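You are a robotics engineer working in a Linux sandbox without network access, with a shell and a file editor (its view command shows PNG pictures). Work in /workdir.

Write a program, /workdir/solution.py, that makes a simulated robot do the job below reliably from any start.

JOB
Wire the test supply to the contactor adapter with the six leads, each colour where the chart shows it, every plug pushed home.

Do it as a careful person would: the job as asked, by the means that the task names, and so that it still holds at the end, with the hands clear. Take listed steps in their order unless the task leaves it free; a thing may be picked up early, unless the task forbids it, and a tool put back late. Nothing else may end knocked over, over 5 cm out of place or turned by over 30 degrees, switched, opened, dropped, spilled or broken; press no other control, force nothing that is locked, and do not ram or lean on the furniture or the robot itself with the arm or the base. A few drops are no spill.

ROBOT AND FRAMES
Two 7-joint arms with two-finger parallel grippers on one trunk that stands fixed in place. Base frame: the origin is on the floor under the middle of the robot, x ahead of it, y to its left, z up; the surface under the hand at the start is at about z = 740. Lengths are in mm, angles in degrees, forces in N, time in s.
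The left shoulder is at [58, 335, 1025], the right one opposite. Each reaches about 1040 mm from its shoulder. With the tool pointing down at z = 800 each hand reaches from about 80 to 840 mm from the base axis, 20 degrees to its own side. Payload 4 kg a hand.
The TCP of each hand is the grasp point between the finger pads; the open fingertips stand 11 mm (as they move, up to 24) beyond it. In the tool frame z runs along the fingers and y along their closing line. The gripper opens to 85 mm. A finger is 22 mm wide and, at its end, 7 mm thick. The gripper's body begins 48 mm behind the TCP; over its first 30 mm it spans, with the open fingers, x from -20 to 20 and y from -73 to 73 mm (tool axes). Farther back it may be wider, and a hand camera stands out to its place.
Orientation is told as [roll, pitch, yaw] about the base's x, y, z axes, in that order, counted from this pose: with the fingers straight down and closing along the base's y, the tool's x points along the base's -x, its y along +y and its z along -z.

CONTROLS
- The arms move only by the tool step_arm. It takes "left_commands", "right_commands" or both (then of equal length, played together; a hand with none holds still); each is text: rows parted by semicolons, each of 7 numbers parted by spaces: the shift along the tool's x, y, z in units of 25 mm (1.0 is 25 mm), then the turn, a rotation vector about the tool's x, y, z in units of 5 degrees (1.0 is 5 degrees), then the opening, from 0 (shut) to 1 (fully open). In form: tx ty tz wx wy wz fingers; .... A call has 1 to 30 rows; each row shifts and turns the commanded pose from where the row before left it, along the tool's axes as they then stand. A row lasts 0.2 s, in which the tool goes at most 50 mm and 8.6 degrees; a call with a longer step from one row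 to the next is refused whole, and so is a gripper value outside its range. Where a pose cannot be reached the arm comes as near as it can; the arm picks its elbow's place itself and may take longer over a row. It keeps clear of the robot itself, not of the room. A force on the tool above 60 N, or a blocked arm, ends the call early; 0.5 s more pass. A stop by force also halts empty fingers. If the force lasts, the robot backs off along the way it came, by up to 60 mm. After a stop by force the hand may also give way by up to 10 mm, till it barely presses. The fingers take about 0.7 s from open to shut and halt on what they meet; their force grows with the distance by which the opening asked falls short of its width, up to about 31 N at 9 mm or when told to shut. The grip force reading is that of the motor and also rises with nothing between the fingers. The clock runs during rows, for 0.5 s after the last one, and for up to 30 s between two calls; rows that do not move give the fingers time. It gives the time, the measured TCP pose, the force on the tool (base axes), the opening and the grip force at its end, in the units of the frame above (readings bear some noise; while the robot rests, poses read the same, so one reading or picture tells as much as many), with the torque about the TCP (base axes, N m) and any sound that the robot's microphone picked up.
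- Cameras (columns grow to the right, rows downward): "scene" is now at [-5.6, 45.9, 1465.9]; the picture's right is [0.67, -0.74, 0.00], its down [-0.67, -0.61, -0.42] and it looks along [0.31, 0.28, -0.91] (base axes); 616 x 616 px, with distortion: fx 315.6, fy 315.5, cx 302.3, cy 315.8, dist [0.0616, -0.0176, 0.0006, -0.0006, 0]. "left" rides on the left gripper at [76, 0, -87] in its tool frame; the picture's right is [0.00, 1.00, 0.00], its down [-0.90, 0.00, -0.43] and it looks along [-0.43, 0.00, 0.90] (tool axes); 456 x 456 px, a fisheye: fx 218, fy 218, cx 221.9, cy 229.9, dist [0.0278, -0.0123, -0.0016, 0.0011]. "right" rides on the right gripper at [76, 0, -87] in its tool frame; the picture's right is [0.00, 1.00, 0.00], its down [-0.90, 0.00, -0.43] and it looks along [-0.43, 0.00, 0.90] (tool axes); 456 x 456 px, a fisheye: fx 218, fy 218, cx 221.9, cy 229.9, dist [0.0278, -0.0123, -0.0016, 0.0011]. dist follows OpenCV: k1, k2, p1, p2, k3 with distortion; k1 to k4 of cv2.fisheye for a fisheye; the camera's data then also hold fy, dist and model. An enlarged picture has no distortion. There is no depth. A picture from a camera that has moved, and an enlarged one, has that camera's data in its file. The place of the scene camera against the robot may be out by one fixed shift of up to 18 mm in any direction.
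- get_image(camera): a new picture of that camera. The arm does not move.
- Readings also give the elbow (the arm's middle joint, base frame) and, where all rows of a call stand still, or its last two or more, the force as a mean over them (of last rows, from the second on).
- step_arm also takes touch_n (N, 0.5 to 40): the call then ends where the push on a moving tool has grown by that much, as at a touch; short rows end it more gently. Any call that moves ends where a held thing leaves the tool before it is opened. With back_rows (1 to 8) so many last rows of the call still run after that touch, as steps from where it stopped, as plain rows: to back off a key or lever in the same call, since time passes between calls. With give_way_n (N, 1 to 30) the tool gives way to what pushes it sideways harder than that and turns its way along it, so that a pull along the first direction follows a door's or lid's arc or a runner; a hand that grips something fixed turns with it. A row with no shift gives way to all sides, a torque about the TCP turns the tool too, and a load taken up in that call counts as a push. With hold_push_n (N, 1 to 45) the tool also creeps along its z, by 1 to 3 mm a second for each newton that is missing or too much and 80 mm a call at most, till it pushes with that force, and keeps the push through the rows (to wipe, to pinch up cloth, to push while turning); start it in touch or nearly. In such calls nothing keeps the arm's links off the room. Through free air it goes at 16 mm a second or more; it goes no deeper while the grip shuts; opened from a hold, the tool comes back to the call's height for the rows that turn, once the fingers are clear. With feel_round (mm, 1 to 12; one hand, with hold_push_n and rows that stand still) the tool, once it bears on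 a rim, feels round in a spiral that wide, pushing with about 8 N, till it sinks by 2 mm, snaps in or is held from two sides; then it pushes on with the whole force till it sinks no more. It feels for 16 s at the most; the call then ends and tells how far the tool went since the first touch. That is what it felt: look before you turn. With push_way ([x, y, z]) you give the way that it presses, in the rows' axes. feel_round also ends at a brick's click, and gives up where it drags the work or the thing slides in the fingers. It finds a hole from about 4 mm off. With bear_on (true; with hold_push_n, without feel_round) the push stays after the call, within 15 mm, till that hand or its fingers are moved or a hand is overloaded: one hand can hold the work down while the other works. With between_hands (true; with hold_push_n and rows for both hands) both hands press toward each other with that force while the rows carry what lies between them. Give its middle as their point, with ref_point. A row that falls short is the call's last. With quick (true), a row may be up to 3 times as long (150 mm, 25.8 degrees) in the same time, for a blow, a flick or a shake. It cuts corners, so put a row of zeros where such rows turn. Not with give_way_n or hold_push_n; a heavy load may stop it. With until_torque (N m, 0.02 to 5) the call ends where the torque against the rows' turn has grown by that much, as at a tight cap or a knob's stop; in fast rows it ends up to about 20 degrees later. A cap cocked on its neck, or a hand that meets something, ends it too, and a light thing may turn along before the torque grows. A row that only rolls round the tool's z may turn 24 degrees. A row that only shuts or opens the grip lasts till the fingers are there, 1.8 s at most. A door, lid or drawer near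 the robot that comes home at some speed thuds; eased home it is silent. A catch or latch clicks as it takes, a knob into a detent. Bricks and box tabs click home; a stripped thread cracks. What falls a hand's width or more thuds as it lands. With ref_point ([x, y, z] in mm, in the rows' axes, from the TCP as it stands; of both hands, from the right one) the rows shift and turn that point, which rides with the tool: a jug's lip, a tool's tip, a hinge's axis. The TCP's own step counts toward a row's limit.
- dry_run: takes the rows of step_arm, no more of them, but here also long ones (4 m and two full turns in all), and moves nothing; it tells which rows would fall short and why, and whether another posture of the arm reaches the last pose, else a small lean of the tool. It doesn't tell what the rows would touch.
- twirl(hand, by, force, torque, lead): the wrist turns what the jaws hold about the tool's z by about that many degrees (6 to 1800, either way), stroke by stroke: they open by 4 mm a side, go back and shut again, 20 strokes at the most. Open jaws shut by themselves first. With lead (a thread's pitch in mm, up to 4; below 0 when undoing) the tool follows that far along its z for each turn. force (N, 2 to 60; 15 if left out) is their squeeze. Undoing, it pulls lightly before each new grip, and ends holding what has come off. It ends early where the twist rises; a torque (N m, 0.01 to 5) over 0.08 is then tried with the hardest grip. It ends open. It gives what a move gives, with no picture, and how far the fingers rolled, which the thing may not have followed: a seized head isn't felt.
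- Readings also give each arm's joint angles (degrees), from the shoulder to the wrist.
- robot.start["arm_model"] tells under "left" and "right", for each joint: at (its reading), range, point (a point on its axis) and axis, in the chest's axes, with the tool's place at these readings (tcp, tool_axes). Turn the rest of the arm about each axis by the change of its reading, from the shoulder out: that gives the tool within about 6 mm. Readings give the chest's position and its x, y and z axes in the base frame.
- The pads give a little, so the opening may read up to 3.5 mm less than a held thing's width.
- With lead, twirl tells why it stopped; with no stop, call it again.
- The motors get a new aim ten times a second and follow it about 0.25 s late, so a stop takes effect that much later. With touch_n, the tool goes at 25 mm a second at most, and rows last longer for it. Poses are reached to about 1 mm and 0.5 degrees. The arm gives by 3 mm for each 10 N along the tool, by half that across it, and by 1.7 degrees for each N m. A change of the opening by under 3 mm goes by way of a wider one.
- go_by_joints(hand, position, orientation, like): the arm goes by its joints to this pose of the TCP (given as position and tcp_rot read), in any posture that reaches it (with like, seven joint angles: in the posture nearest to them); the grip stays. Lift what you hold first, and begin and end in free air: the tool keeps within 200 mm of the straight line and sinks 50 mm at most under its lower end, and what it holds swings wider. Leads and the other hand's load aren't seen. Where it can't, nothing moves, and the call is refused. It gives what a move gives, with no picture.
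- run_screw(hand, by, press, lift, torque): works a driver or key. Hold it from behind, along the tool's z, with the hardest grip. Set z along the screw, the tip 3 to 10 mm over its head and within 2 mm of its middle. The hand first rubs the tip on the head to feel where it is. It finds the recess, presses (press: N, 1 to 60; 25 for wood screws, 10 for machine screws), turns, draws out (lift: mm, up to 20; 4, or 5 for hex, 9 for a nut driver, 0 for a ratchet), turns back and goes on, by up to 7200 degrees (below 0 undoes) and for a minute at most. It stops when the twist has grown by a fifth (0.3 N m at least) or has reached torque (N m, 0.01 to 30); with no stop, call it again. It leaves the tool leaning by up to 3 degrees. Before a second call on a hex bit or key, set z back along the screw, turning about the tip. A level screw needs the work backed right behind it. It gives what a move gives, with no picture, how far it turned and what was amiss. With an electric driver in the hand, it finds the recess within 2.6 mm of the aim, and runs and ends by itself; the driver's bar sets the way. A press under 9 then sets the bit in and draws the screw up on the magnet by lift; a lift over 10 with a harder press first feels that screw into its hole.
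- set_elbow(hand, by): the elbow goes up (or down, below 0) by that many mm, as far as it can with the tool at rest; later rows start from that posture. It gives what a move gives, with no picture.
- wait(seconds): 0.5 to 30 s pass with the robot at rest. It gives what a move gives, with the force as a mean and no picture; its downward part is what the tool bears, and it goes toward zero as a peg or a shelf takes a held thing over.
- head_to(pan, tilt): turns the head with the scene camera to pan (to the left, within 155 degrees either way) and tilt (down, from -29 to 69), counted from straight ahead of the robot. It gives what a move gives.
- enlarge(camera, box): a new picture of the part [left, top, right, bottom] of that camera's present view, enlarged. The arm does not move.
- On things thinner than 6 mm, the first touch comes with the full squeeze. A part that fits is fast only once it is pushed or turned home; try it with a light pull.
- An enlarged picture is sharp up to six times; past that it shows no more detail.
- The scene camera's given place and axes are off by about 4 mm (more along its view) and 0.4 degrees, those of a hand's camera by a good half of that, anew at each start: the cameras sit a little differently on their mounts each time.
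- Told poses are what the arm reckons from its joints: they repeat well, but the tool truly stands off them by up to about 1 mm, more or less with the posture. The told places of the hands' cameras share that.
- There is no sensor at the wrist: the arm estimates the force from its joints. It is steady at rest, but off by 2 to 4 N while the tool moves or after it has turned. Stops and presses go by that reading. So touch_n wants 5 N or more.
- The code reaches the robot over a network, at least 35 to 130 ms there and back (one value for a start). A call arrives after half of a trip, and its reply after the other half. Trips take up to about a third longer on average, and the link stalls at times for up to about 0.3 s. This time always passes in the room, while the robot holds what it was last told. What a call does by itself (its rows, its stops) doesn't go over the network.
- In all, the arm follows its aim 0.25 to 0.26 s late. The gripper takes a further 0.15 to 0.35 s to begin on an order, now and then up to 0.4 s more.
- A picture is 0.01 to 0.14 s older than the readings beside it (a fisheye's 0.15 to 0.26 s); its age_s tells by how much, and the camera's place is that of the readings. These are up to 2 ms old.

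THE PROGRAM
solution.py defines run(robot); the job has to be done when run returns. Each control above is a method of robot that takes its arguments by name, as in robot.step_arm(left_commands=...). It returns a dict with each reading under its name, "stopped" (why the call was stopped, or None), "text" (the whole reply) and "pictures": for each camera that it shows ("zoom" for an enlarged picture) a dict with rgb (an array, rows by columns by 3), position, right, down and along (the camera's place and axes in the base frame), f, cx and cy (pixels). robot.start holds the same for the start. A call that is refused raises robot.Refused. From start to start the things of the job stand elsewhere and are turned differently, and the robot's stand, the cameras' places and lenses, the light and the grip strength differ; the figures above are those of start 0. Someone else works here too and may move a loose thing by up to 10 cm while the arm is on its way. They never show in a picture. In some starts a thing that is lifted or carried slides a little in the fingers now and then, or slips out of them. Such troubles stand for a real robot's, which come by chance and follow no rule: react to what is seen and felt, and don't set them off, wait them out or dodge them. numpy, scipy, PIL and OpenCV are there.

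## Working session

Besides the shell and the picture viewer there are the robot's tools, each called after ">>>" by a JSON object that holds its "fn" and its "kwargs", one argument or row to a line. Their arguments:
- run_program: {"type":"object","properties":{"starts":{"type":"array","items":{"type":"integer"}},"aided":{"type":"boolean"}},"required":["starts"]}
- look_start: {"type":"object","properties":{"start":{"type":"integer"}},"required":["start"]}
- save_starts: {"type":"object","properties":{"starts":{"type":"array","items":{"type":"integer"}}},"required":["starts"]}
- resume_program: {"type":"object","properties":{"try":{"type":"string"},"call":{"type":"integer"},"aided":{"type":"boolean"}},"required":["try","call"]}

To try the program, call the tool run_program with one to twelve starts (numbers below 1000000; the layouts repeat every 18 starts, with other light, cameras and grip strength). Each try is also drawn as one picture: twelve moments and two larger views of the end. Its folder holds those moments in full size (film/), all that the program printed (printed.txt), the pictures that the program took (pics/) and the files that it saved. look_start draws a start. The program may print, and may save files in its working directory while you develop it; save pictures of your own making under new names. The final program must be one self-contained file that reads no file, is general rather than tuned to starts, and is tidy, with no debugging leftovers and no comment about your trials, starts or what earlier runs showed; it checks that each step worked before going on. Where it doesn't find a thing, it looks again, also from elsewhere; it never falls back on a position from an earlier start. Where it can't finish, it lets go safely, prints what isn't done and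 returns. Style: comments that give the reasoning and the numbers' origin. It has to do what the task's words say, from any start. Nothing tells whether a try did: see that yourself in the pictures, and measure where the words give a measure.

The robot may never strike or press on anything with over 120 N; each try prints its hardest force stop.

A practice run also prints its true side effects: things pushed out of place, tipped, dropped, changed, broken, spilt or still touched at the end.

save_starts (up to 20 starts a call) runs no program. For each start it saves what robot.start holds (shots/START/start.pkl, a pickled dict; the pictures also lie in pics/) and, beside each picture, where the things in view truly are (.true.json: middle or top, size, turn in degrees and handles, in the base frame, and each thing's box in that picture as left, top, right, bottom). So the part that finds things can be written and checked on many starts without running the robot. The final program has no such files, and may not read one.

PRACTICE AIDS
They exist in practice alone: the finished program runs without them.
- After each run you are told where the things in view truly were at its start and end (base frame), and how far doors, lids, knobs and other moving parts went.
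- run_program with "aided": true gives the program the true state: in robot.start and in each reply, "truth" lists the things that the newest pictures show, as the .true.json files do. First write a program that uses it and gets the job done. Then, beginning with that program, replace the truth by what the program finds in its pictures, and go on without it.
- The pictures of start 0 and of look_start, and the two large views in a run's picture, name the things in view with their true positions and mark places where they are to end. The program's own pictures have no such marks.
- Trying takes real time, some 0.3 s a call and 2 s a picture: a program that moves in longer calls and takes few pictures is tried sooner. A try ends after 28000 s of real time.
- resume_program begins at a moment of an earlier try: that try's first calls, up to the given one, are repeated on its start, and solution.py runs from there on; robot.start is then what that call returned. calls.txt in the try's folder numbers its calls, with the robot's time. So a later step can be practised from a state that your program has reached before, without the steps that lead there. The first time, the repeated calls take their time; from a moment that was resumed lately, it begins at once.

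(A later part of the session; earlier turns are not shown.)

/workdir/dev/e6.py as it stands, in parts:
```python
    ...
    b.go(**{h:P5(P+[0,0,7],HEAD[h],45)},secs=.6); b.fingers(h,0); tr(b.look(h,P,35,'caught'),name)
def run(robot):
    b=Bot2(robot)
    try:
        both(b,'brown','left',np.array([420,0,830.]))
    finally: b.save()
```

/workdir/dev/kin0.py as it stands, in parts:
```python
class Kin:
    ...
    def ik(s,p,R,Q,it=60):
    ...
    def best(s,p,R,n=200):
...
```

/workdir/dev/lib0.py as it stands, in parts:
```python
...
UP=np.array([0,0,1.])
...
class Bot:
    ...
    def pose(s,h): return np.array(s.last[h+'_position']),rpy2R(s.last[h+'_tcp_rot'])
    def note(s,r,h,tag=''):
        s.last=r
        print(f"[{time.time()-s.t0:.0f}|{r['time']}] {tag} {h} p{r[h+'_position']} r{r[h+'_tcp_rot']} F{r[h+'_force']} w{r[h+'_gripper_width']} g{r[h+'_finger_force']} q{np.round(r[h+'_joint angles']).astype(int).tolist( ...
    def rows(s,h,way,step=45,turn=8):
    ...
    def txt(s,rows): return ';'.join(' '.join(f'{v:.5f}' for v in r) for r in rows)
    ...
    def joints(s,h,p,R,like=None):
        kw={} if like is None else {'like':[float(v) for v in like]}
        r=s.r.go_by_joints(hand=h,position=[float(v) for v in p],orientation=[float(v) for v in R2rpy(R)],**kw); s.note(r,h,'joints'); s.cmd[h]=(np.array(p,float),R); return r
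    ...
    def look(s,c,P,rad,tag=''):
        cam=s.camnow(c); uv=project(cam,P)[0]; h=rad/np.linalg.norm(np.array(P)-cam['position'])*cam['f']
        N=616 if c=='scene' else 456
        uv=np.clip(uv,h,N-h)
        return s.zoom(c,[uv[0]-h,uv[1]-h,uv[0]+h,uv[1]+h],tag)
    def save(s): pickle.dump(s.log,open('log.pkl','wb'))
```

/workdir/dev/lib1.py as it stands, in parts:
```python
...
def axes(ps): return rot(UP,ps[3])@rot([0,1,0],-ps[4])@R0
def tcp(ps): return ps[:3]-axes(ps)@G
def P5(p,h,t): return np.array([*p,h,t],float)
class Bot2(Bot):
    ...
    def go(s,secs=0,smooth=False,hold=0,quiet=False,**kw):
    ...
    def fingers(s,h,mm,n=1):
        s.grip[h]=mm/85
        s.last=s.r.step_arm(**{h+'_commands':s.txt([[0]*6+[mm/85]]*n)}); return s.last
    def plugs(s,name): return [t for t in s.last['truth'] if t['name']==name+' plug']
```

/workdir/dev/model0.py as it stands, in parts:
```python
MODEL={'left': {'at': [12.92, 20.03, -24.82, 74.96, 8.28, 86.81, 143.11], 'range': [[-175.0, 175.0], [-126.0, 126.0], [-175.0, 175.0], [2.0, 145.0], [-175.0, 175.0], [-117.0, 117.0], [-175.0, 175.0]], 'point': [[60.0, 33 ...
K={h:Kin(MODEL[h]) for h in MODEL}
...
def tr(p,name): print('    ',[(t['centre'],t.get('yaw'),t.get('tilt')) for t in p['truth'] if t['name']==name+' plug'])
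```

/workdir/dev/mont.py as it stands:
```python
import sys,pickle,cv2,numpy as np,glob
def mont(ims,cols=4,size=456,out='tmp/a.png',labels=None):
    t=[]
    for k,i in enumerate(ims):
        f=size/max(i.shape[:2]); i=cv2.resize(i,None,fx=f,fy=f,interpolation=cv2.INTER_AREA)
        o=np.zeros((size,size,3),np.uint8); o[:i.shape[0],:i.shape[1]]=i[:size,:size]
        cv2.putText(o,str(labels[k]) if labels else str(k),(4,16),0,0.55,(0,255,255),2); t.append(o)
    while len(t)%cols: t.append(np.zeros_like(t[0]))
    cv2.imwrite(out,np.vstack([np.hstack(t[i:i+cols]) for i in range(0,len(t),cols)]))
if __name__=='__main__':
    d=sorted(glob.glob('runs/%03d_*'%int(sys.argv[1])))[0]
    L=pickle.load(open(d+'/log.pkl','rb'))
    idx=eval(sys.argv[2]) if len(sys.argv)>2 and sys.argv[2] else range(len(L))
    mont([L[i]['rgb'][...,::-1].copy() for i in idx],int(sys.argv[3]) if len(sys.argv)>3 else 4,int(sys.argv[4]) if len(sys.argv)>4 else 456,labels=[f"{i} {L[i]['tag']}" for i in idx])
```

```bash
cd /workdir; python3 dev/mont.py 9 "" 5 370; python3 - <<'EOF'
s=open('dev/e6.py').read()
s=s[:s.index('def run(robot)')]
s+='''
def insert(b,h,S,name):
    t=min(b.plugs(name),key=lambda t:np.linalg.norm(np.array(t['centre'])-b.ps[h][:3]))
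    d=S+[0,0,29+2]-np.array(t['centre'])
    b.go(**{h:b.ps[h]+[*d,0,0]},secs=.6,hold=2); tr(b.look(h,S+[0,0,15],35,'over'),name)
    for k in range(6):
        r=b.go(**{h:b.ps[h]+[0,0,-4,0,0]},secs=.4,hold=2); tr(b.last,name); print('   ',[l for l in r['text'].split('\\n') if 'sound' in l or 'click' in l])
        if r[h+'_force'][2]>9 and k<3:
            r=b.r.step_arm(**{h+'_commands':b.txt([[0]*7]*2)},hold_push_n=20,feel_round=4,push_way=[float(v) for v in axes(b.ps[h]).T@-UP]); b.note(r,h); print(r['text'].split('\\n')[-2:]); tr(r,name)
            p,R=b.pose(h); b.ps[h][:3]=p+R@G
            break
        if r[h+'_force'][2]>22: break
    tr(b.look(h,S+[0,0,15],35,'in'),name)
    p,R=b.pose(h); b.go(**{h:P5(p+R@G,*b.ps[h][3:])})
    b.fingers(h,24)
    b.go(**{h:b.ps[h]+[*(-70*axes(b.ps[h])[:,2]),0,0]},secs=.8); tr(b.last,name)
def run(robot):
    b=Bot2(robot)
    try:
        name='brown'
        SL=np.array([550,110.5,785]); SR=np.array([556,-42.5,785])
        b.go(left=P5([430,110,960],-45,45),right=P5([430,-90,960],0,45))
        b.note(robot.set_elbow(hand='left',by=80),'left')
        b.go(left=P5(SL+[0,0,130],-30,45),right=P5(SR+[0,-60,130],0,45))
        b.look('scene',[540,30,850],170)
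        b.go(left=P5(SL+[0,0,60],-30,45),right=P5(SR+[0,-60,110],0,45))
        insert(b,'left',SL,name)
        b.go(left=P5([450,280,900],-70,45),right=P5(SR+[0,0,60],0,45))
        insert(b,'right',SR,name)
        b.go(right=P5([480,-200,950],0,20))
        b.look('scene',[540,30,850],170); b.look('left',[540,30,820],130)
    finally: b.save()
'''
open('dev/e7.py','w').write(s)
EOF
cat dev/lib0.py dev/kin0.py dev/model0.py dev/lib1.py dev/e7.py > solution.py
```

```text
(no output)
```

View /workdir/tmp/a.png

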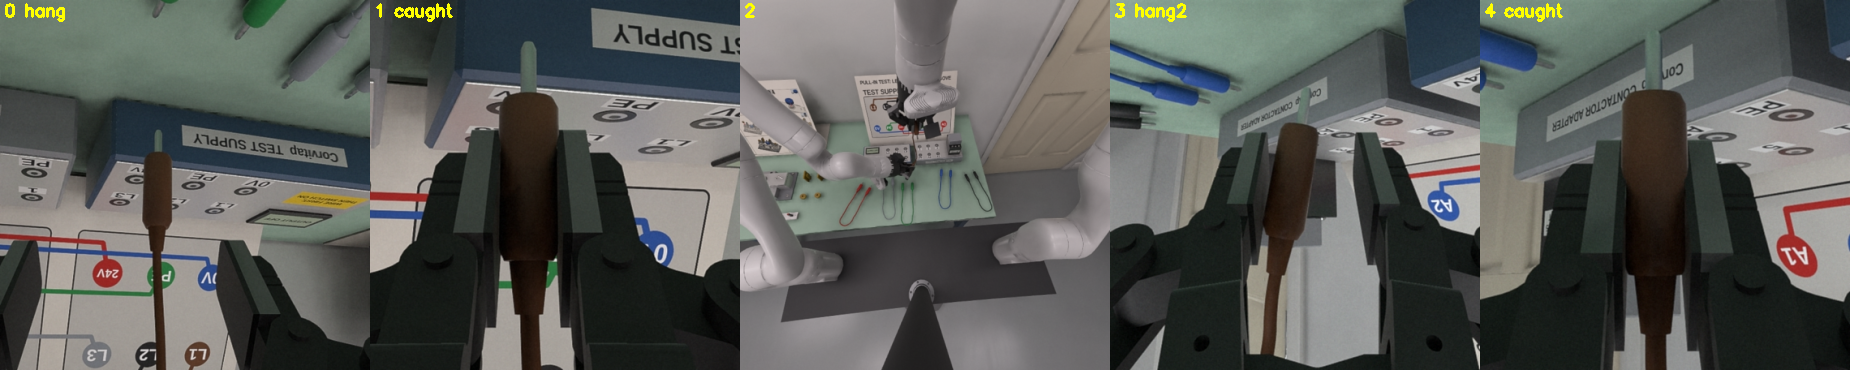

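>>> {"fn": "resume_program", "kwargs": {
  "try": "009_start14",
  "call": 31,
  "aided": true
}}

```text
start 14: the program ran to its end; ended at 74 s after 36 calls; force stops 1, the hardest at 65 N; side effects: none; picture: runs/010_start14/film.png
truly, at the start (base frame, mm): red lead middle [275.0, 273.0, 743.0]; red plug middle [381.0, 245.0, 746.0], turned -117.0 degrees; red plug middle [361.0, 205.0, 746.0], turned -117.0 degrees; grey lead middle [291.0, 116.0, 743.0]; grey plug middle [398.0, 140.0, 746.0], turned -89.0 degrees; grey plug middle [399.0, 96.0, 746.0], turned -89.0 degrees; green lead middle [261.0, 36.0, 743.0]; green plug middle [370.0, 51.0, 746.0], turned -93.0 degrees; green plug middle [367.0, 7.0, 746.0], turned -93.0 degrees; brown lead middle [314.0, -72.0, 743.0]; brown plug middle [422.0, -52.0, 746.0], turned -91.0 degrees; brown plug middle [421.0, -96.0, 746.0], turned -91.0 degrees; blue lead middle [317.0, -137.0, 743.0]; blue plug middle [427.0, -135.0, 746.0], turned -100.0 degrees; blue plug middle [419.0, -178.0, 746.0], turned -100.0 degrees; black lead middle [291.0, -297.0, 743.0]
truly, at the end (base frame, mm): red lead middle [275.0, 273.0, 743.0]; red plug middle [381.0, 245.0, 746.0], turned -117.0 degrees; red plug middle [361.0, 205.0, 746.0], turned -117.0 degrees; grey lead middle [291.0, 116.0, 743.0]; grey plug middle [398.0, 140.0, 746.0], turned -89.0 degrees; grey plug middle [399.0, 96.0, 746.0], turned -89.0 degrees; green lead middle [261.0, 37.0, 743.0]; green plug middle [370.0, 51.0, 746.0], turned -93.0 degrees; green plug middle [367.0, 11.0, 746.0], turned -93.0 degrees; brown lead middle [447.0, 25.0, 775.0]; brown plug middle [418.0, -68.0, 752.0], turned 143.0 degrees; brown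 plug middle [368.0, -31.0, 748.0], turned -161.0 degrees; blue lead middle [317.0, -137.0, 743.0]; blue plug middle [427.0, -135.0, 746.0], turned -100.0 degrees; blue plug middle [419.0, -178.0, 746.0], turned -100.0 degrees; black lead middle [291.0, -297.0, 743.0]
[-22.2, -88.8, -0.0] 6.3 F[-0.3, 4.0, 1.7] w12.0 q[172, -80, 103, 129, -44, -83, -106] 
[59|57.6] l [512, 132, 852, -30, 45] e[-25.8, -93.7, -1.5] 6.4 F[-0.2, 2.6, -0.4] w24.0 q[172, -73, 96, 137, -53, -88, -111] 
     [([508.0, 23.0, 797.0], -130.0, 69), ([441.0, -18.0, 1002.0], -138.0, 27)]
[62|58.8] l [450, 280, 900, -70, 45] e[13.8, -200.6, -37.1] 34.5 F[-0.2, 2.9, -1.0] w24.0 q[158, -79, 85, 145, -54, -84, -92] 
[62|58.8] r [556, -42, 845, 0, 45] e[-146.7, 41.2, 104.8] 30.5 F[2.5, -0.1, 0.5] w13.7 q[4, 38, -73, 103, 58, 66, 98] 
[66|60.3] r [599, -112, 865, 0, 45] e[-126.7, 53.7, 82.5] 30.5 F[2.3, 0.1, 0.2] w13.7 q[-7, 40, -74, 102, 59, 64, 109] 
     [([510.0, 23.0, 791.0], -151.0, 90), ([469.0, -59.0, 942.0], -137.0, 27)]
[71|61.7] r [599, -112, 861, 0, 45] e[-128.7, 53.7, 83.3] 30.5 F[1.6, 0.3, 0.2] w13.7 q[-7, 40, -74, 102, 59, 64, 108] 
     [([510.0, 23.0, 791.0], -151.0, 90), ([467.0, -59.0, 939.0], -137.0, 27)]
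    []
[74|63.0] r [599, -112, 857, 0, 45] e[-130.1, 53.0, 83.7] 30.5 F[1.7, 0.0, 0.1] w13.7 q[-7, 40, -74, 103, 59, 63, 108] 
     [([510.0, 23.0, 791.0], -151.0, 90), ([465.0, -59.0, 935.0], -137.0, 27)]
    []
[77|64.4] r [599, -112, 853, 0, 45] e[-132.4, 52.1, 84.0] 30.5 F[1.2, 1.1, -0.3] w13.7 q[-7, 40, -74, 104, 60, 63, 107] 
     [([510.0, 23.0, 791.0], -151.0, 90), ([463.0, -60.0, 932.0], -137.0, 27)]
    []
[80|65.7] r [599, -112, 849, 0, 45] e[-133.7, 52.3, 84.2] 30.5 F[1.3, 0.5, -0.1] w13.7 q[-7, 40, -73, 104, 60, 62, 106] 
     [([509.0, 23.0, 791.0], -151.0, 90), ([462.0, -60.0, 928.0], -137.0, 27)]
    []
[83|67.0] r [599, -112, 845, 0, 45] e[-135.4, 51.4, 85.8] 30.5 F[1.3, -0.1, -0.1] w13.7 q[-7, 40, -73, 105, 60, 62, 106] 
     [([509.0, 23.0, 791.0], -151.0, 90), ([460.0, -61.0, 926.0], -137.0, 27)]
    []
[86|68.4] r [599, -112, 841, 0, 45] e[-137.4, 51.8, 85.6] 30.5 F[1.3, -1.4, 0.1] w13.7 q[-7, 40, -73, 106, 61, 61, 105] 
     [([509.0, 23.0, 791.0], -151.0, 90), ([458.0, -61.0, 921.0], -137.0, 27)]
    []
     [([509.0, 23.0, 791.0], -151.0, 90), ([458.0, -61.0, 921.0], -137.0, 27)]
[90|69.8] r [462, -60, 927, 0, 45] e[-92.4, 30.7, 138.3] 30.5 F[2.9, 1.5, -2.1] w13.7 q[-7, 27, -86, 96, 44, 77, 108] 
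[96|72.2] r [412, -60, 976, 0, 45] e[-64.6, 25.5, 156.2] 30.5 F[1.4, -0.9, 0.0] w23.5 q[-10, 22, -92, 87, 38, 86, 113] 
     [([418.0, -68.0, 752.0], 143.0, 68), ([368.0, -31.0, 748.0], -161.0, 82)]
[97|73.6] r [480, -200, 950, 0, 20] e[-51.6, 40.8, 128.1] 30.6 F[-0.4, 0.2, -0.7] w23.5 q[-17, 42, -87, 75, 37, 104, 132]
```

```bash
cd /workdir; head -14 runs/010*/printed.txt | cut -c1-250
```

```text
{'left': array([ 408.2672191 ,    5.43078796,  833.01664478, -414.9588254 ,
         44.9002621 ]), 'right': array([ 348.11964256,  -19.63822571, 1124.7452884 ,   15.07394952,
         15.10004241])}
[9|41.3] l [430, 110, 960, -45, 45] e[-20.2, -99.7, -121.9] 6.4 F[-0.9, 2.8, -0.3] w12.5 q[175, -76, 94, 145, -51, -87, -107] 
[9|41.3] r [430, -90, 960, 0, 45] e[-75.1, 64.4, 149.8] 30.7 F[2.4, 1.7, 0.8] w13.7 q[-7, 25, -90, 89, 41, 84, 110] 
[11|42.2]  left p[404.2, 14.7, 845.3] r[-0.1, -44.9, -38.6] F[0.3, 2.0, -0.7] w12.5 g37.1 q[175, -74, 96, 145, -50, -85, -109] stop=None
[15|43.4] l [550, 110, 915, -30, 45] e[-24.1, -89.5, -112.1] 6.0 F[-10.3, 0.5, 18.8] w12.5 q[172, -79, 102, 129, -45, -82, -106] 
[15|43.4] r [556, -102, 915, 0, 45] e[-109.8, 86.4, 96.3] 30.5 F[-0.2, 1.3, -0.4] w13.7 q[-1, 36, -77, 93, 53, 74, 110] 
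[22|44.4] l [550, 110, 845, -30, 45] e[-22.1, -89.1, -42.2] 6.4 F[-1.4, 3.0, 3.0] w12.5 q[172, -80, 103, 130, -43, -83, -107] stopped in row 2 (left hand): the force on the tool passed its limit at 65 N (the readings
[22|44.4] r [556, -102, 895, 0, 45] e[-111.4, 84.7, 111.8] 30.6 F[1.1, 0.4, -0.7] w13.7 q[-2, 37, -78, 94, 54, 73, 109] stopped in row 2 (left hand): the force on the tool passed its limit at 65 N (the readings
[26|45.9] l [585, 194, 818, -30, 45] e[-32.1, -86.5, -1.7] 6.3 F[-1.2, 0.0, -1.5] w12.5 q[156, -77, 102, 135, -42, -74, -100] 
     [([540.0, 113.0, 814.0], -85.0, 59), ([441.0, -18.0, 1002.0], -138.0, 27)]
[31|47.3] l [585, 194, 814, -30, 45] e[-31.9, -86.2, -1.7] 6.3 F[-0.2, -0.2, -0.9] w12.5 q[156, -78, 103, 135, -41, -74, -100] 
     [([540.0, 113.0, 810.0], -85.0, 59), ([441.0, -18.0, 1002.0], -138.0, 27)]
```

```bash
cd /workdir; cat > dev/a4.py <<'EOF'
for f in ('lib0','kin0','model0','lib1'): exec(open(f'dev/{f}.py').read())
np.set_printoptions(precision=0,suppress=True,linewidth=200)
def track(h,q,way):
    q=np.radians([q])
    for a,b in zip(way,way[1:]):
        a=np.array(a,float);b=np.array(b,float)
        for f in np.linspace(0,1,25):
            ps=a+(b-a)*f; q,ok,_=K[h].ik(tcp(ps),axes(ps),q,5)
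    return np.degrees(q[0])
print(track('left',MODEL['left']['at'],[[446,111,1085,-360,0],[420,-52,905,-181,0]]),[54, 36, 13, 82, -8, 64, -39],MODEL['left']['at'])
print(track('right',MODEL['right']['at'],[[463,-283,1072,0,0],[480, -220, 890, -15, 25]]),[-12, 27, -51, 122, 67, 43, 79],MODEL['right']['at'])
print(track('left',[52, 48, 10, 90, -10, 43, -37],[[420,-52,755,-181,0],[420,-52,855,-181,0],[401,-27,1030,-55,30]]),[84, 9, 49, 110, -25, 38, -146])
print(track('left',[84, 9, 49, 110, -25, 38, -146],[[401,-27,1030,-55,30],[401,-27,1110,-55,30],[371, 70, 1140, -55, 30]]),[84, -13, 42, 104, 2, 57, -166])
print(track('left',[84, -13, 42, 104, 2, 57, -166],[[371, 70, 1140, -55, 30],[410, 110, 970, -55, 40]]),[116, -20, 90, 136, -10, 10, -136])
print(track('left',[116, -20, 90, 136, -10, 10, -136],[[410, 110, 970, -55, 40],[414, 8, 830, -55, 45]]),[173, -47, 132, 142, -13, -39, -130])
print(track('right',[-12, 27, -51, 122, 67, 43, 79],[[480, -220, 890, -15, 25],[381, -10, 870, 15, 45]]),[33, 38, -48, 135, 105, 64, 32])
print(track('right',[33, 46, -44, 130, 113, 65, 31],[[415, 12, 831, 15, 45],[363, -57, 950, 15, 30]]),[-3, 22, -76, 125, 66, 50, 81])
EOF
python3 dev/a4.py
cat > dev/e8.py <<'EOF'
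def run(robot):
    b=Bot2(robot)
    def J(h,ps):
        ps=np.array(ps,float); q=K[h].best(tcp(ps),axes(ps))[0]; print('like',np.round(q))
        try: b.joints(h,tcp(ps),axes(ps),q); b.ps[h]=ps
        except robot.Refused as e: print(e)
    J('left',[446,111,1000,-360,0])
    r=robot.step_arm(left_commands=b.txt([[0,0,0,0,0,-4.5,1]]*8)); b.note(r,'left','roll'); b.ps['left'][3]=-180
    J('left',[420,50,900,-180,0])
    J('left',[420,50,900,-180,0])
    J('left',[401,50,1030,-55,30])
    J('left',[550,110,900,-40,45])
    b.note(robot.set_elbow(hand='left',by=-40),'left','elbow'); print(b.last['left_elbow'])
    b.note(robot.set_elbow(hand='left',by=80),'left','elbow'); print(b.last['left_elbow'])
    print(robot.dry_run(right_commands='-3 12 6 0 0 0 1')['text'][-600:])
    print(list(robot.dry_run(right_commands='0 1 0 0 0 0 1').items()))
    J('right',[550,-130,900,-15,45])
    b.fingers('left',13); b.fingers('right',13)
    b.go(right=P5([550,110,900],-15,45),secs=4); print(b.last['text'][-300:])
EOF
cat dev/lib0.py dev/kin0.py dev/model0.py dev/lib1.py dev/e8.py > solution.py
```

```text
[ 54.  36.  13.  82.  -8.  63. -39.] [54, 36, 13, 82, -8, 64, -39] [12.92, 20.03, -24.82, 74.96, 8.28, 86.81, 143.11]
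[-12.  27. -51. 122.  67.  43.  79.] [-12, 27, -51, 122, 67, 43, 79] [-40.31, 30.98, -78.51, 83.22, 30.27, 90.03, 143.58]
[  74.    8.   36.  109.  -21.   37. -150.] [84, 9, 49, 110, -25, 38, -146]
[  87.  -14.   44.  104.    4.   57. -168.] [84, -13, 42, 104, 2, 57, -166]
[ 115.  -20.   89.  135.   -8.   11. -137.] [116, -20, 90, 136, -10, 10, -136]
[ 173.  -46.  133.  142.  -12.  -39. -132.] [173, -47, 132, 142, -13, -39, -130]
[ 33.  38. -49. 135. 105.  64.  32.] [33, 38, -48, 135, 105, 64, 32]
[  2.  16. -65. 126.  61.  43.  86.] [-3, 22, -76, 125, 66, 50, 81]
```

>>> {"fn": "run_program", "kwargs": {
  "starts": [14]
}}

```text
start 14: the program ran to its end; ended at 50 s after 14 calls; force stops 0; side effects: none; picture: runs/011_start14/film.png
truly, at the start (base frame, mm): red lead middle [275.0, 273.0, 743.0]; red plug middle [381.0, 245.0, 746.0], turned -117.0 degrees; red plug middle [361.0, 205.0, 746.0], turned -117.0 degrees; grey lead middle [291.0, 116.0, 743.0]; grey plug middle [398.0, 140.0, 746.0], turned -89.0 degrees; grey plug middle [399.0, 96.0, 746.0], turned -89.0 degrees; green lead middle [261.0, 36.0, 743.0]; green plug middle [370.0, 51.0, 746.0], turned -93.0 degrees; green plug middle [367.0, 7.0, 746.0], turned -93.0 degrees; brown lead middle [314.0, -72.0, 743.0]; brown plug middle [422.0, -52.0, 746.0], turned -91.0 degrees; brown plug middle [421.0, -96.0, 746.0], turned -91.0 degrees; blue lead middle [317.0, -137.0, 743.0]; blue plug middle [427.0, -135.0, 746.0], turned -100.0 degrees; blue plug middle [419.0, -178.0, 746.0], turned -100.0 degrees; black lead middle [291.0, -297.0, 743.0]
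truly, at the end (base frame, mm): red lead middle [275.0, 273.0, 743.0]; red plug middle [381.0, 245.0, 746.0], turned -117.0 degrees; red plug middle [361.0, 205.0, 746.0], turned -117.0 degrees; grey lead middle [291.0, 116.0, 743.0]; grey plug middle [398.0, 140.0, 746.0], turned -89.0 degrees; grey plug middle [399.0, 96.0, 746.0], turned -89.0 degrees; green lead middle [261.0, 36.0, 743.0]; green plug middle [370.0, 51.0, 746.0], turned -93.0 degrees; green plug middle [367.0, 7.0, 746.0], turned -93.0 degrees; brown lead middle [314.0, -72.0, 743.0]; brown plug middle [422.0, -52.0, 746.0], turned -91.0 degrees; brown plug middle [421.0, -96.0, 746.0], turned -91.0 degrees; blue lead middle [317.0, -137.0, 743.0]; blue plug middle [427.0, -135.0, 746.0], turned -100.0 degrees; blue plug middle [419.0, -178.0, 746.0], turned -100.0 degrees; black lead middle [291.0, -297.0, 743.0]
{'left': array([ 446.2,  110.8, 1084.8, -360. ,    0. ]), 'right': array([ 4.63582547e+02, -2.83600000e+02,  1.07240002e+03,  0.00000000e+00,
       -1.00000000e-01])}
like [ 17.  21. -18.  88.   7.  72. 144.]
[1|1.5] joints left p[446.2, 111.0, 1010.1] r[0.0, 0.1, 0.0] F[1.1, -0.3, 1.4] w85.2 g0.1 q[16, 22, -19, 88, 8, 72, 144] stop=None
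[4|4.6] roll left p[445.8, 110.6, 1010.8] r[0.0, 0.2, -179.9] F[0.9, 3.5, 1.4] w85.2 g0.0 q[77, 43, 89, 90, -43, 89, 12] stop=None
like [ 38.  28.   1.  97.  -0.  56. -37.]
[9|9.3] joints left p[419.8, 49.6, 909.8] r[0.0, 0.2, 179.9] F[0.0, 4.5, 0.4] w85.2 g0.0 q[38, 28, 1, 97, 0, 55, -37] stop=None
like [ 38.  28.   1.  97.  -0.  56. -37.]
[10|10.0] joints left p[420.0, 49.6, 910.0] r[0.0, 0.2, 179.9] F[0.4, 4.6, 0.3] w85.2 g0.1 q[38, 28, 1, 97, 0, 55, -37] stop=None
like [   1.    2.  -31.  114.  -17.   37. -145.]
[15|16.2] joints left p[398.2, 54.0, 1039.0] r[0.1, -30.2, -55.2] F[-0.5, 2.6, 0.1] w85.2 g0.1 q[10, 2, -21, 115, -19, 37, -143] stop=None
like [  6.  26.  -9. 127.  48. -20. 155.]
[28|31.9] joints left p[544.8, 114.8, 907.5] r[-0.3, -44.7, -39.6] F[0.3, -0.9, 0.6] w85.2 g0.0 q[8, 26, -7, 127, 51, -20, 152] stop=None
[32|34.7] elbow left p[544.4, 114.7, 907.1] r[0.1, -45.1, -40.0] F[0.8, -0.5, 0.1] w85.2 g0.1 q[53, 34, 55, 128, 69, -49, 125] stop=None
[213.0, 143.0, 1370.1]
[34|36.9] elbow left p[544.2, 114.8, 907.0] r[0.1, -45.1, -39.9] F[1.2, -1.1, 1.6] w85.2 g0.0 q[23, 26, 13, 128, 59, -28, 141] stop=None
[229.9, 263.0, 1403.9]
every row is in reach
[('stopped', None), ('text', 'every row is in reach'), ('every row is in reach', ''), ('pictures', {})]
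like [ 41.  30.  -3. 118.  84.  39.  49.]
[40|42.5] joints right p[543.1, -128.5, 907.4] r[-0.4, -44.8, -14.7] F[2.2, 1.9, 4.0] w85.2 g0.0 q[40, 30, -5, 118, 84, 40, 50] stop=None
[48|50.1] r [550, 110, 900, -15, 45] e[6.2, -34.6, -4.9] 1.0 F[1.1, -32.1, 0.7] w10.8 q[52, 46, -12, 85, 66, 57, 64] 
s far as the arm can: row 20 (row 20: the arm would meet the other arm; short by 12.0 mm and 0.0 degrees)
right joints allow a turn about the tool's z of: [320.0, -110.0]
chest position: [-0.0, -0.0, 1024.8]
chest axes: [[1.0, 0.0, 0.0], [0.0, 1.0, 0.0], [0.0, 0.0, 1.0]]
head pan, tilt: [-4.9, 64.7]
```

```bash
cd /workdir; mkdir -p src; cat > src/p0_head.py <<'EOF'
"""Wire the test supply to the contactor adapter with six banana leads.

The plugs lie flat and the sockets face up, so each lead is handled like this:
one hand lifts it by a plug until the other plug hangs pin down, the second hand
takes that plug out of the air, the hands swap heights and the first hand takes
its own plug anew in the same way.  Both plugs are then upright and in hand, and
each is steered into its socket with that hand's camera and pushed home.

Lengths are in mm, angles in degrees and forces in N unless a name says otherwise.
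"""
import itertools

import cv2
import numpy as np
from scipy import ndimage, optimize
from scipy.spatial.transform import Rotation

HANDS = ("left", "right")
OTHER = {"left": "right", "right": "left"}
UP = np.array([0.0, 0.0, 1.0])
TABLE_Z = 740.0


class Trouble(Exception):
    """A step did not work; the message says which."""


def unit(v):
    v = np.asarray(v, float)
    return v / np.linalg.norm(v, axis=-1, keepdims=True)


def level(heading):
    """The level unit vector with this heading."""
    a = np.radians(heading)
    return np.stack([np.cos(a), np.sin(a), np.zeros_like(a)], -1)


def heading_of(v):
    return np.degrees(np.arctan2(v[1], v[0]))


def wrapped(angle):
    return (angle + 180.0) % 360.0 - 180.0


def turn(axis, radians):
    """Rotation matrices about one axis, for one angle or an array of them."""
    x, y, z = axis
    k = np.array([[0, -z, y], [z, 0, -x], [-y, x, 0]], float)
    a = np.asarray(radians, float)[..., None, None]
    return np.eye(3) + np.sin(a) * k + (1 - np.cos(a)) * (k @ k)


EOF
cat > src/p1_arm.py <<'EOF'
# --------------------------------------------------------------------------- hand and arm

# A hand's pose is [x, y, z, heading, tilt]: the place of GRIP, the way that the side
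# without the camera faces, and how far the fingers lean that way from straight down.
# The closing line is always level.
FINGERS_DOWN = np.diag([-1.0, 1.0, -1.0])
GRIP = np.array([0.0, 0.0, 14.0])   # tool frame: 10 mm short of the nearly shut fingertips
PAD_END, PAD_HALF = 24.0, 11.0      # fingertip beyond the TCP, and half a finger's width
FULL_OPEN = 85.0


def pose(place, heading, tilt):
    return np.array([*place, heading, tilt], float)


def shifted(hand_pose, by):
    return hand_pose + np.array([*by, 0.0, 0.0])


def tool_axes(hand_pose):
    heading, tilt = np.radians(hand_pose[..., 3]), np.radians(hand_pose[..., 4])
    return turn(UP, heading) @ turn((0, 1, 0), -tilt) @ FINGERS_DOWN


def tcp_of(hand_pose):
    return hand_pose[..., :3] - tool_axes(hand_pose) @ GRIP


def _hand_balls():
    """Balls (x, y, z, radius; tool frame) that fill the hand at 22 mm opening, from its outline."""
    balls = []
    for side in (-1, 1):
        for x in (-7, 7):
            balls += [(x, side * 14, z, 4) for z in (20, 12)]                      # fingertip
            balls += [(x * 0.6, side * 17, z, 7) for z in (6, -6)]                 # finger
            balls += [(x, side * y, z, 7)                                          # outer link
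                      for y, z in zip(np.linspace(37, 59, 6), np.linspace(-20, -64, 6))]
            balls += [(x * 1.6, side * 19, z, 9) for z in (-20, -36, -52)]         # inner link
        balls += [(0, side * 45, -75, 20), (0, side * 20, -70, 22),                # palm
                  (55, side * 25, -145, 24), (-47, side * 8, -96, 16)]             # wrist bulge, back box
    balls += [(80, 0, -100, 21), (52, 0, -115, 12), (-47, 0, -114, 18)]            # camera, its stalk
    balls += [(0, 0, z, 42) for z in range(-120, -300, -35)]
    return np.array(balls, float)


HAND_BALLS = _hand_balls()


def hand_balls(tcp, axes):
    """The hand's balls in the base frame, for one tool pose or an array of them."""
    centres = tcp[..., None, :] + HAND_BALLS[:, :3] @ np.swapaxes(axes, -1, -2)
    return np.concatenate([centres, np.broadcast_to(HAND_BALLS[:, 3:], (*centres.shape[:-1], 1))], -1)


def gap_between(a, b):
    """The smallest gap between two sets of balls."""
    apart = np.linalg.norm(a[..., :, None, :3] - b[..., None, :, :3], axis=-1)
    return (apart - a[..., :, None, 3] - b[..., None, :, 3]).min((-1, -2))


def rod(a, b, radius, count):
    """Balls along a link."""
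    centres = a[..., None, :] + (b - a)[..., None, :] * np.linspace(0, 1, count)[:, None]
    return np.concatenate([centres, np.full((*centres.shape[:-1], 1), float(radius))], -1)


class Arm:
    """Kinematics of one arm (joint angles in radians), to foresee joint limits and clearances."""

    def __init__(self, model, chest):
        self.at = np.radians(model["at"])
        self.low, self.high = np.radians(model["range"]).T
        self.points = np.array(model["point"]) + chest
        self.axes = unit(model["axis"])
        self.tcp = np.array(model["tcp"]) + chest
        self.tool = Rotation.from_matrix(np.array(model["tool_axes"]).T).as_matrix()
        # With all joints at zero the arm stands straight up and its axes alternate z, y, z, ...
        tcp, tool, points, axes = (v[0] for v in self.forward(np.zeros((1, 7))))
        self.sense = np.sign(axes[np.arange(7), [2, 1, 2, 1, 2, 1, 2]])
        self.shoulder, self.tool_at_zero = points[1], tool
        self.upper, self.fore, self.hand = np.diff([points[1, 2], points[3, 2], points[5, 2], tcp[2]])
        # The mast with the head stands midway between the shoulders.
        self.mast = np.vstack([rod(chest - 290 * UP, chest + 400 * UP, 40, 18), [*(chest + 470 * UP), 90]])

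    def forward(self, q):
        """TCP, tool axes, and each joint's point and axis, for rows of joint angles."""
        spin = np.broadcast_to(np.eye(3), (len(q), 3, 3))
        shift = np.zeros((len(q), 3))
        points, axes = [], []
        for j in range(7):
            points.append(spin @ self.points[j] + shift)
            axes.append(spin @ self.axes[j])
            spin = spin @ turn(self.axes[j], q[:, j] - self.at[j])
            shift = points[-1] - spin @ self.points[j]
        return spin @ self.tcp + shift, spin @ self.tool, np.stack(points, 1), np.stack(axes, 1)

    def follow(self, q, hand_pose, rounds=3):
        """Bring postures to a nearby pose with the least joint motion, as the robot does in rows.

        Gives the new postures and how far (about mm) each falls short.
        """
        place, axes_wanted = tcp_of(hand_pose), tool_axes(hand_pose)
        for done in range(rounds + 1):
            tcp, tool, points, axes = self.forward(q)
            error = np.hstack([(place - tcp) / self.hand,
                               Rotation.from_matrix(axes_wanted @ tool.transpose(0, 2, 1)).as_rotvec()])
            if done == rounds:
                return q, np.linalg.norm(error, axis=1) * self.hand
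            jac = np.concatenate([np.cross(axes, tcp[:, None] - points) / self.hand, axes], 2)
            step = jac @ np.linalg.solve(jac.transpose(0, 2, 1) @ jac + 1e-3 * np.eye(6), error[..., None])
            q = np.clip(q + step[..., 0], self.low, self.high)

    def postures(self, hand_pose):
        """Postures within the joint limits for a pose: the elbow swung to either side, the
        shoulder and wrist either way round.  Small link offsets are left out (a few degrees)."""
        tool = tool_axes(hand_pose)
        reach = tcp_of(hand_pose) - self.hand * tool[:, 2] - self.shoulder
        far = np.linalg.norm(reach)
        bend = (far ** 2 - self.upper ** 2 - self.fore ** 2) / (2 * self.upper * self.fore)
        if abs(bend) >= 1:
            return np.zeros((0, 7))
        along = reach / far
        aside = unit(np.cross(UP, along))
        swing = np.radians(np.arange(-60, 61, 10.0))[:, None]
        foot = (far ** 2 + self.upper ** 2 - self.fore ** 2) / (2 * far)
        elbow = foot * along + np.sqrt(self.upper ** 2 - foot ** 2) * (
            np.cos(swing) * np.cross(along, aside) + np.sin(swing) * aside)
        a = np.zeros((len(elbow), 7))
        a[:, 0], a[:, 1] = np.arctan2(elbow[:, 1], elbow[:, 0]), np.arccos(elbow[:, 2] / self.upper)
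        frame = turn(UP, a[:, 0]) @ turn((0, 1, 0), a[:, 1])
        fore = np.einsum("nij,ni->nj", frame, reach - elbow)
        a[:, 2], a[:, 3] = np.arctan2(fore[:, 1], fore[:, 0]), np.arccos(bend)
        frame = frame @ turn(UP, a[:, 2]) @ turn((0, 1, 0), a[:, 3])
        m = frame.transpose(0, 2, 1) @ tool @ self.tool_at_zero.T
        a[:, 4], a[:, 5] = np.arctan2(m[:, 1, 2], m[:, 0, 2]), np.arccos(np.clip(m[:, 2, 2], -1, 1))
        a[:, 6] = np.arctan2(m[:, 2, 1], -m[:, 2, 0])
        for first in (0, 4):
            flipped = a.copy()
            flipped[:, first:first + 3] = a[:, first:first + 3] * [1, -1, 1] + [np.pi, 0, np.pi]
            a = np.vstack([a, flipped])
        q = np.radians(wrapped(np.degrees(a * self.sense)))
        return q[((q > self.low) & (q < self.high)).all(1)]

    def balls(self, q):
        """Balls that fill the whole arm; its links are about 92 mm thick."""
        tcp, tool, points, _ = self.forward(q)
        return np.concatenate([rod(points[:, 1] - 280 * UP, points[:, 1], 52, 6),
                               rod(points[:, 1], points[:, 3], 58, 9),
                               rod(points[:, 3], points[:, 5], 52, 8), hand_balls(tcp, tool)], 1)

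    def strain(self, q):
        """How awkward postures are: under 1 is easy, over STRAIN_LIMIT the arm may fall short."""
        _, _, points, _ = self.forward(q)
        degrees = np.degrees(q)
        spare = np.degrees(np.minimum(q - self.low, self.high - q))
        links = np.concatenate([rod(points[:, 1], points[:, 3], 58, 6),
                                rod(points[:, 3], points[:, 5], 52, 6)], 1)

        def near(value, wanted):
            return np.maximum(0, 1 - value / wanted) ** 2

        along = unit(points[:, 5] - points[:, 1])
        elbow = points[:, 3] - points[:, 1]
        elbow_aside = np.sum(unit(elbow - along * np.sum(elbow * along, 1)[:, None])
                             * unit(np.cross(UP, along)), 1)
        return (12 * near(spare, np.array([25, 20, 25, 14, 25, 16, 25])).sum(1)
                + 12 * near(degrees[:, 3], 45)                       # elbow stretched
                + 1.5 * near(np.abs(degrees[:, 5]), 22)              # wrist straight
                + 1.5 * near(np.abs(degrees[:, 1]), 18)              # upper arm upright
                + 12 * near(gap_between(links, self.mast), 70)
                + 0.8 * elbow_aside ** 2)

    def track(self, q, path):
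        """Follow a path of poses from each posture; gives the postures on the way and the worst strain."""
        trail, worst = [], np.zeros(len(q))
        for hand_pose in path:
            before = q
            q, short = self.follow(q, hand_pose)
            whip = np.degrees(np.abs(q - before).max(1))     # a joint races near a singular posture
            worst = np.maximum(worst, self.strain(q) + 4 * short + (np.maximum(0, whip - 12) / 6) ** 2)
            trail.append(q)
        return np.array(trail), worst


STRAIN_LIMIT = 8.0


EOF
cat > dev/a5.py <<'EOF'
import pickle,time
exec(open('src/p0_head.py').read()); exec(open('src/p1_arm.py').read())
np.set_printoptions(precision=0,suppress=True,linewidth=220)
d=pickle.load(open('shots/14/start.pkl','rb'))
A={h:Arm(d['arm_model'][h],np.array(d['chest position'])) for h in HANDS}
def best(h,p):
    q=A[h].postures(p)
    if not len(q): return 99,None
    s=A[h].strain(q); return s.min(),q[s.argmin()]
if __name__=='__main__':
    for h in HANDS:
        a=A[h]; print(a.sense,a.upper,a.fore,a.hand)
        p=pose([550,0,900],-20,40); t=time.time(); q=a.postures(p); s=a.strain(q); print(time.time()-t,len(q)); q2,e=a.follow(q,p,5); print(np.degrees(np.abs(q2-q).max()),e.max(),np.degrees(q[s.argmin()]),s.min())
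    for name,O,u in (('0',(510,315),0),('14',(527,-8),0),('13',(640,0),0),('5',(690,-170),-45),('17',(740,-220),-45),('1',(720,0),-48)):
        print(name)
        for h,v in (('left',119),('left',35),('right',-35),('right',-119)):
            for uu in (25,-25):
                P=np.array([*O,812.])+uu*level(u)+v*level(u+90)
                print('  ',h,v,uu,' '.join('%5.1f'%best(h,pose(P,u+dl,40))[0] for dl in range(-60,61,15)))
EOF
python3 dev/a5.py
```

```text
[-1.  1.  1.  1.  1.  1.  1.] 420.7127443611528 314.36886980173176 309.49999507639086
0.0014662742614746094 44
7.655360122518433 8.0653869323729 [ 28.  30. -20. 113.  92.  23.  75.] 0.027138928226538208
[ 1.  1. -1.  1. -1.  1. -1.] 420.83274531266557 314.3996527891006 309.5003671738634
0.001249074935913086 48
3.032970774637352 4.272157349470383e-09 [  54.   39.    0.   92. -127.  -51. -110.] 0.0001291228173159194
0
   left 119 25   0.0   0.0   0.0   0.0   2.2   3.3   1.1   0.0   0.0
   left 119 -25   0.0   0.0   0.0   4.4  99.0  99.0  10.7   2.6   0.0
   left 35 25   0.0   0.0   0.0   2.5   5.2   3.4   0.2   0.0   0.0
   left 35 -25   0.0   0.0   4.2  99.0  99.0  99.0   6.6   0.2   0.0
   right -35 25  99.0  99.0  99.0   3.6   0.0   0.0   0.0   0.1   0.1
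   right -35 -25  99.0  99.0  99.0   0.9   0.0   0.0   0.0   0.1   0.1
   right -119 25  99.0  99.0   0.6   0.0   0.0   0.0   0.0   0.1   0.1
   right -119 -25  99.0  14.2   0.0   0.0   0.0   0.0   0.0   0.1   0.1
14
   left 119 25   0.0   0.0   0.0   0.0   0.0   0.0   0.0   0.0   0.0
   left 119 -25   0.0   0.3   1.9   1.1   0.0   0.0   0.0   0.0   0.0
   left 35 25   0.0   0.0   0.0   0.0   0.0   0.0   0.0   0.0   0.0
   left 35 -25   0.0   0.0   0.0   0.0   0.0   0.0   0.0   0.0   0.0
   right -35 25   0.0   0.0   0.0   0.0   0.0   0.0   0.1   0.0   0.0
   right -35 -25   0.0   0.0   0.0   0.0   0.0   0.0   0.1   0.0   0.0
   right -119 25   0.0   0.0   0.0   0.0   0.0   0.0   0.0   0.0   0.0
   right -119 -25   0.0   0.0   0.0   0.0   0.0   2.0   2.7   0.6   0.0
13
   left 119 25   0.0   0.0   0.0   0.1   0.0   0.0   0.0   0.0   0.0
   left 119 -25   0.0   0.0   0.0   0.0   0.0   0.0   0.0   0.0   0.0
   left 35 25   0.0   0.0   0.1   0.0   0.0   0.0   0.0   0.0   0.3
   left 35 -25   0.0   0.0   0.1   0.0   0.0   0.0   0.0   0.0   0.0
   right -35 25   0.3   0.0   0.0   0.0   0.0   0.0   0.1   0.0   0.0
   right -35 -25   0.0   0.0   0.0   0.0   0.0   0.0   0.1   0.0   0.0
   right -119 25   0.0   0.0   0.0   0.0   0.0   0.1   0.0   0.0   0.0
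   right -119 -25   0.0   0.0   0.0   0.0   0.0   0.0   0.0   0.0   0.0
5
   left 119 25  99.0  99.0   2.6   0.0   0.0   0.1   0.0   0.0   4.0
   left 119 -25  99.0   3.7   0.0   0.0   0.0   0.1   0.0   0.0   0.0
   left 35 25  99.0  11.8   0.1   0.0   0.0   0.0   0.0   0.0   4.6
   left 35 -25  99.0   0.1   0.0   0.0   0.1   0.1   0.0   0.0   0.0
   right -35 25  99.0   0.9   0.0   0.0   0.0   0.0   0.0   0.0   0.1
   right -35 -25  99.0   0.2   0.0   0.0   0.0   0.0   0.0   0.0   0.1
   right -119 25   0.0   0.0   0.0   0.0   0.0   0.0   0.0   0.0   0.0
   right -119 -25   0.0   0.0   0.0   0.0   0.0   0.0   0.0   0.0   0.1
17
   left 119 25  99.0  99.0  99.0  99.0   3.2   2.1   4.5  99.0  99.0
   left 119 -25  99.0  99.0  99.0   0.4   0.0   0.1   0.0   0.8  99.0
   left 35 25  99.0  99.0  99.0   2.9   0.7   0.7   2.6  99.0  99.0
   left 35 -25  99.0  99.0   1.0   0.0   0.0   0.0   0.0   0.7  99.0
   right -35 25  99.0   6.1   0.0   0.0   0.0   0.0   0.0   0.1   0.1
   right -35 -25  99.0   1.6   0.0   0.0   0.0   0.0   0.0   0.0   0.1
   right -119 25   0.6   0.0   0.0   0.0   0.0   0.0   0.0   0.1   0.0
   right -119 -25   0.0   0.0   0.0   0.0   0.0   0.0   0.0   0.0   0.0
1
   left 119 25  99.0  99.0   4.3   0.0   0.0   0.0   0.1   0.0   0.0
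   left 119 -25  99.0  99.0   0.1   0.0   0.0   0.0   0.2   0.0   0.0
   left 35 25  99.0   3.9   0.0   0.0   0.0   0.1   0.1   0.0   0.0
   left 35 -25  99.0   0.0   0.0   0.0   0.0   0.1   0.1   0.0   0.0
   right -35 25  99.0  99.0  99.0  18.4   0.0   0.0   0.0   0.0   0.1
   right -35 -25  99.0  99.0  99.0  99.0   0.0   0.0   0.0   0.0   0.0
   right -119 25  99.0  99.0   0.6   0.0   0.0   0.0   0.0   0.0   0.0
   right -119 -25  99.0  99.0   0.5   0.0   0.0   0.0   0.0   0.0   0.0
```

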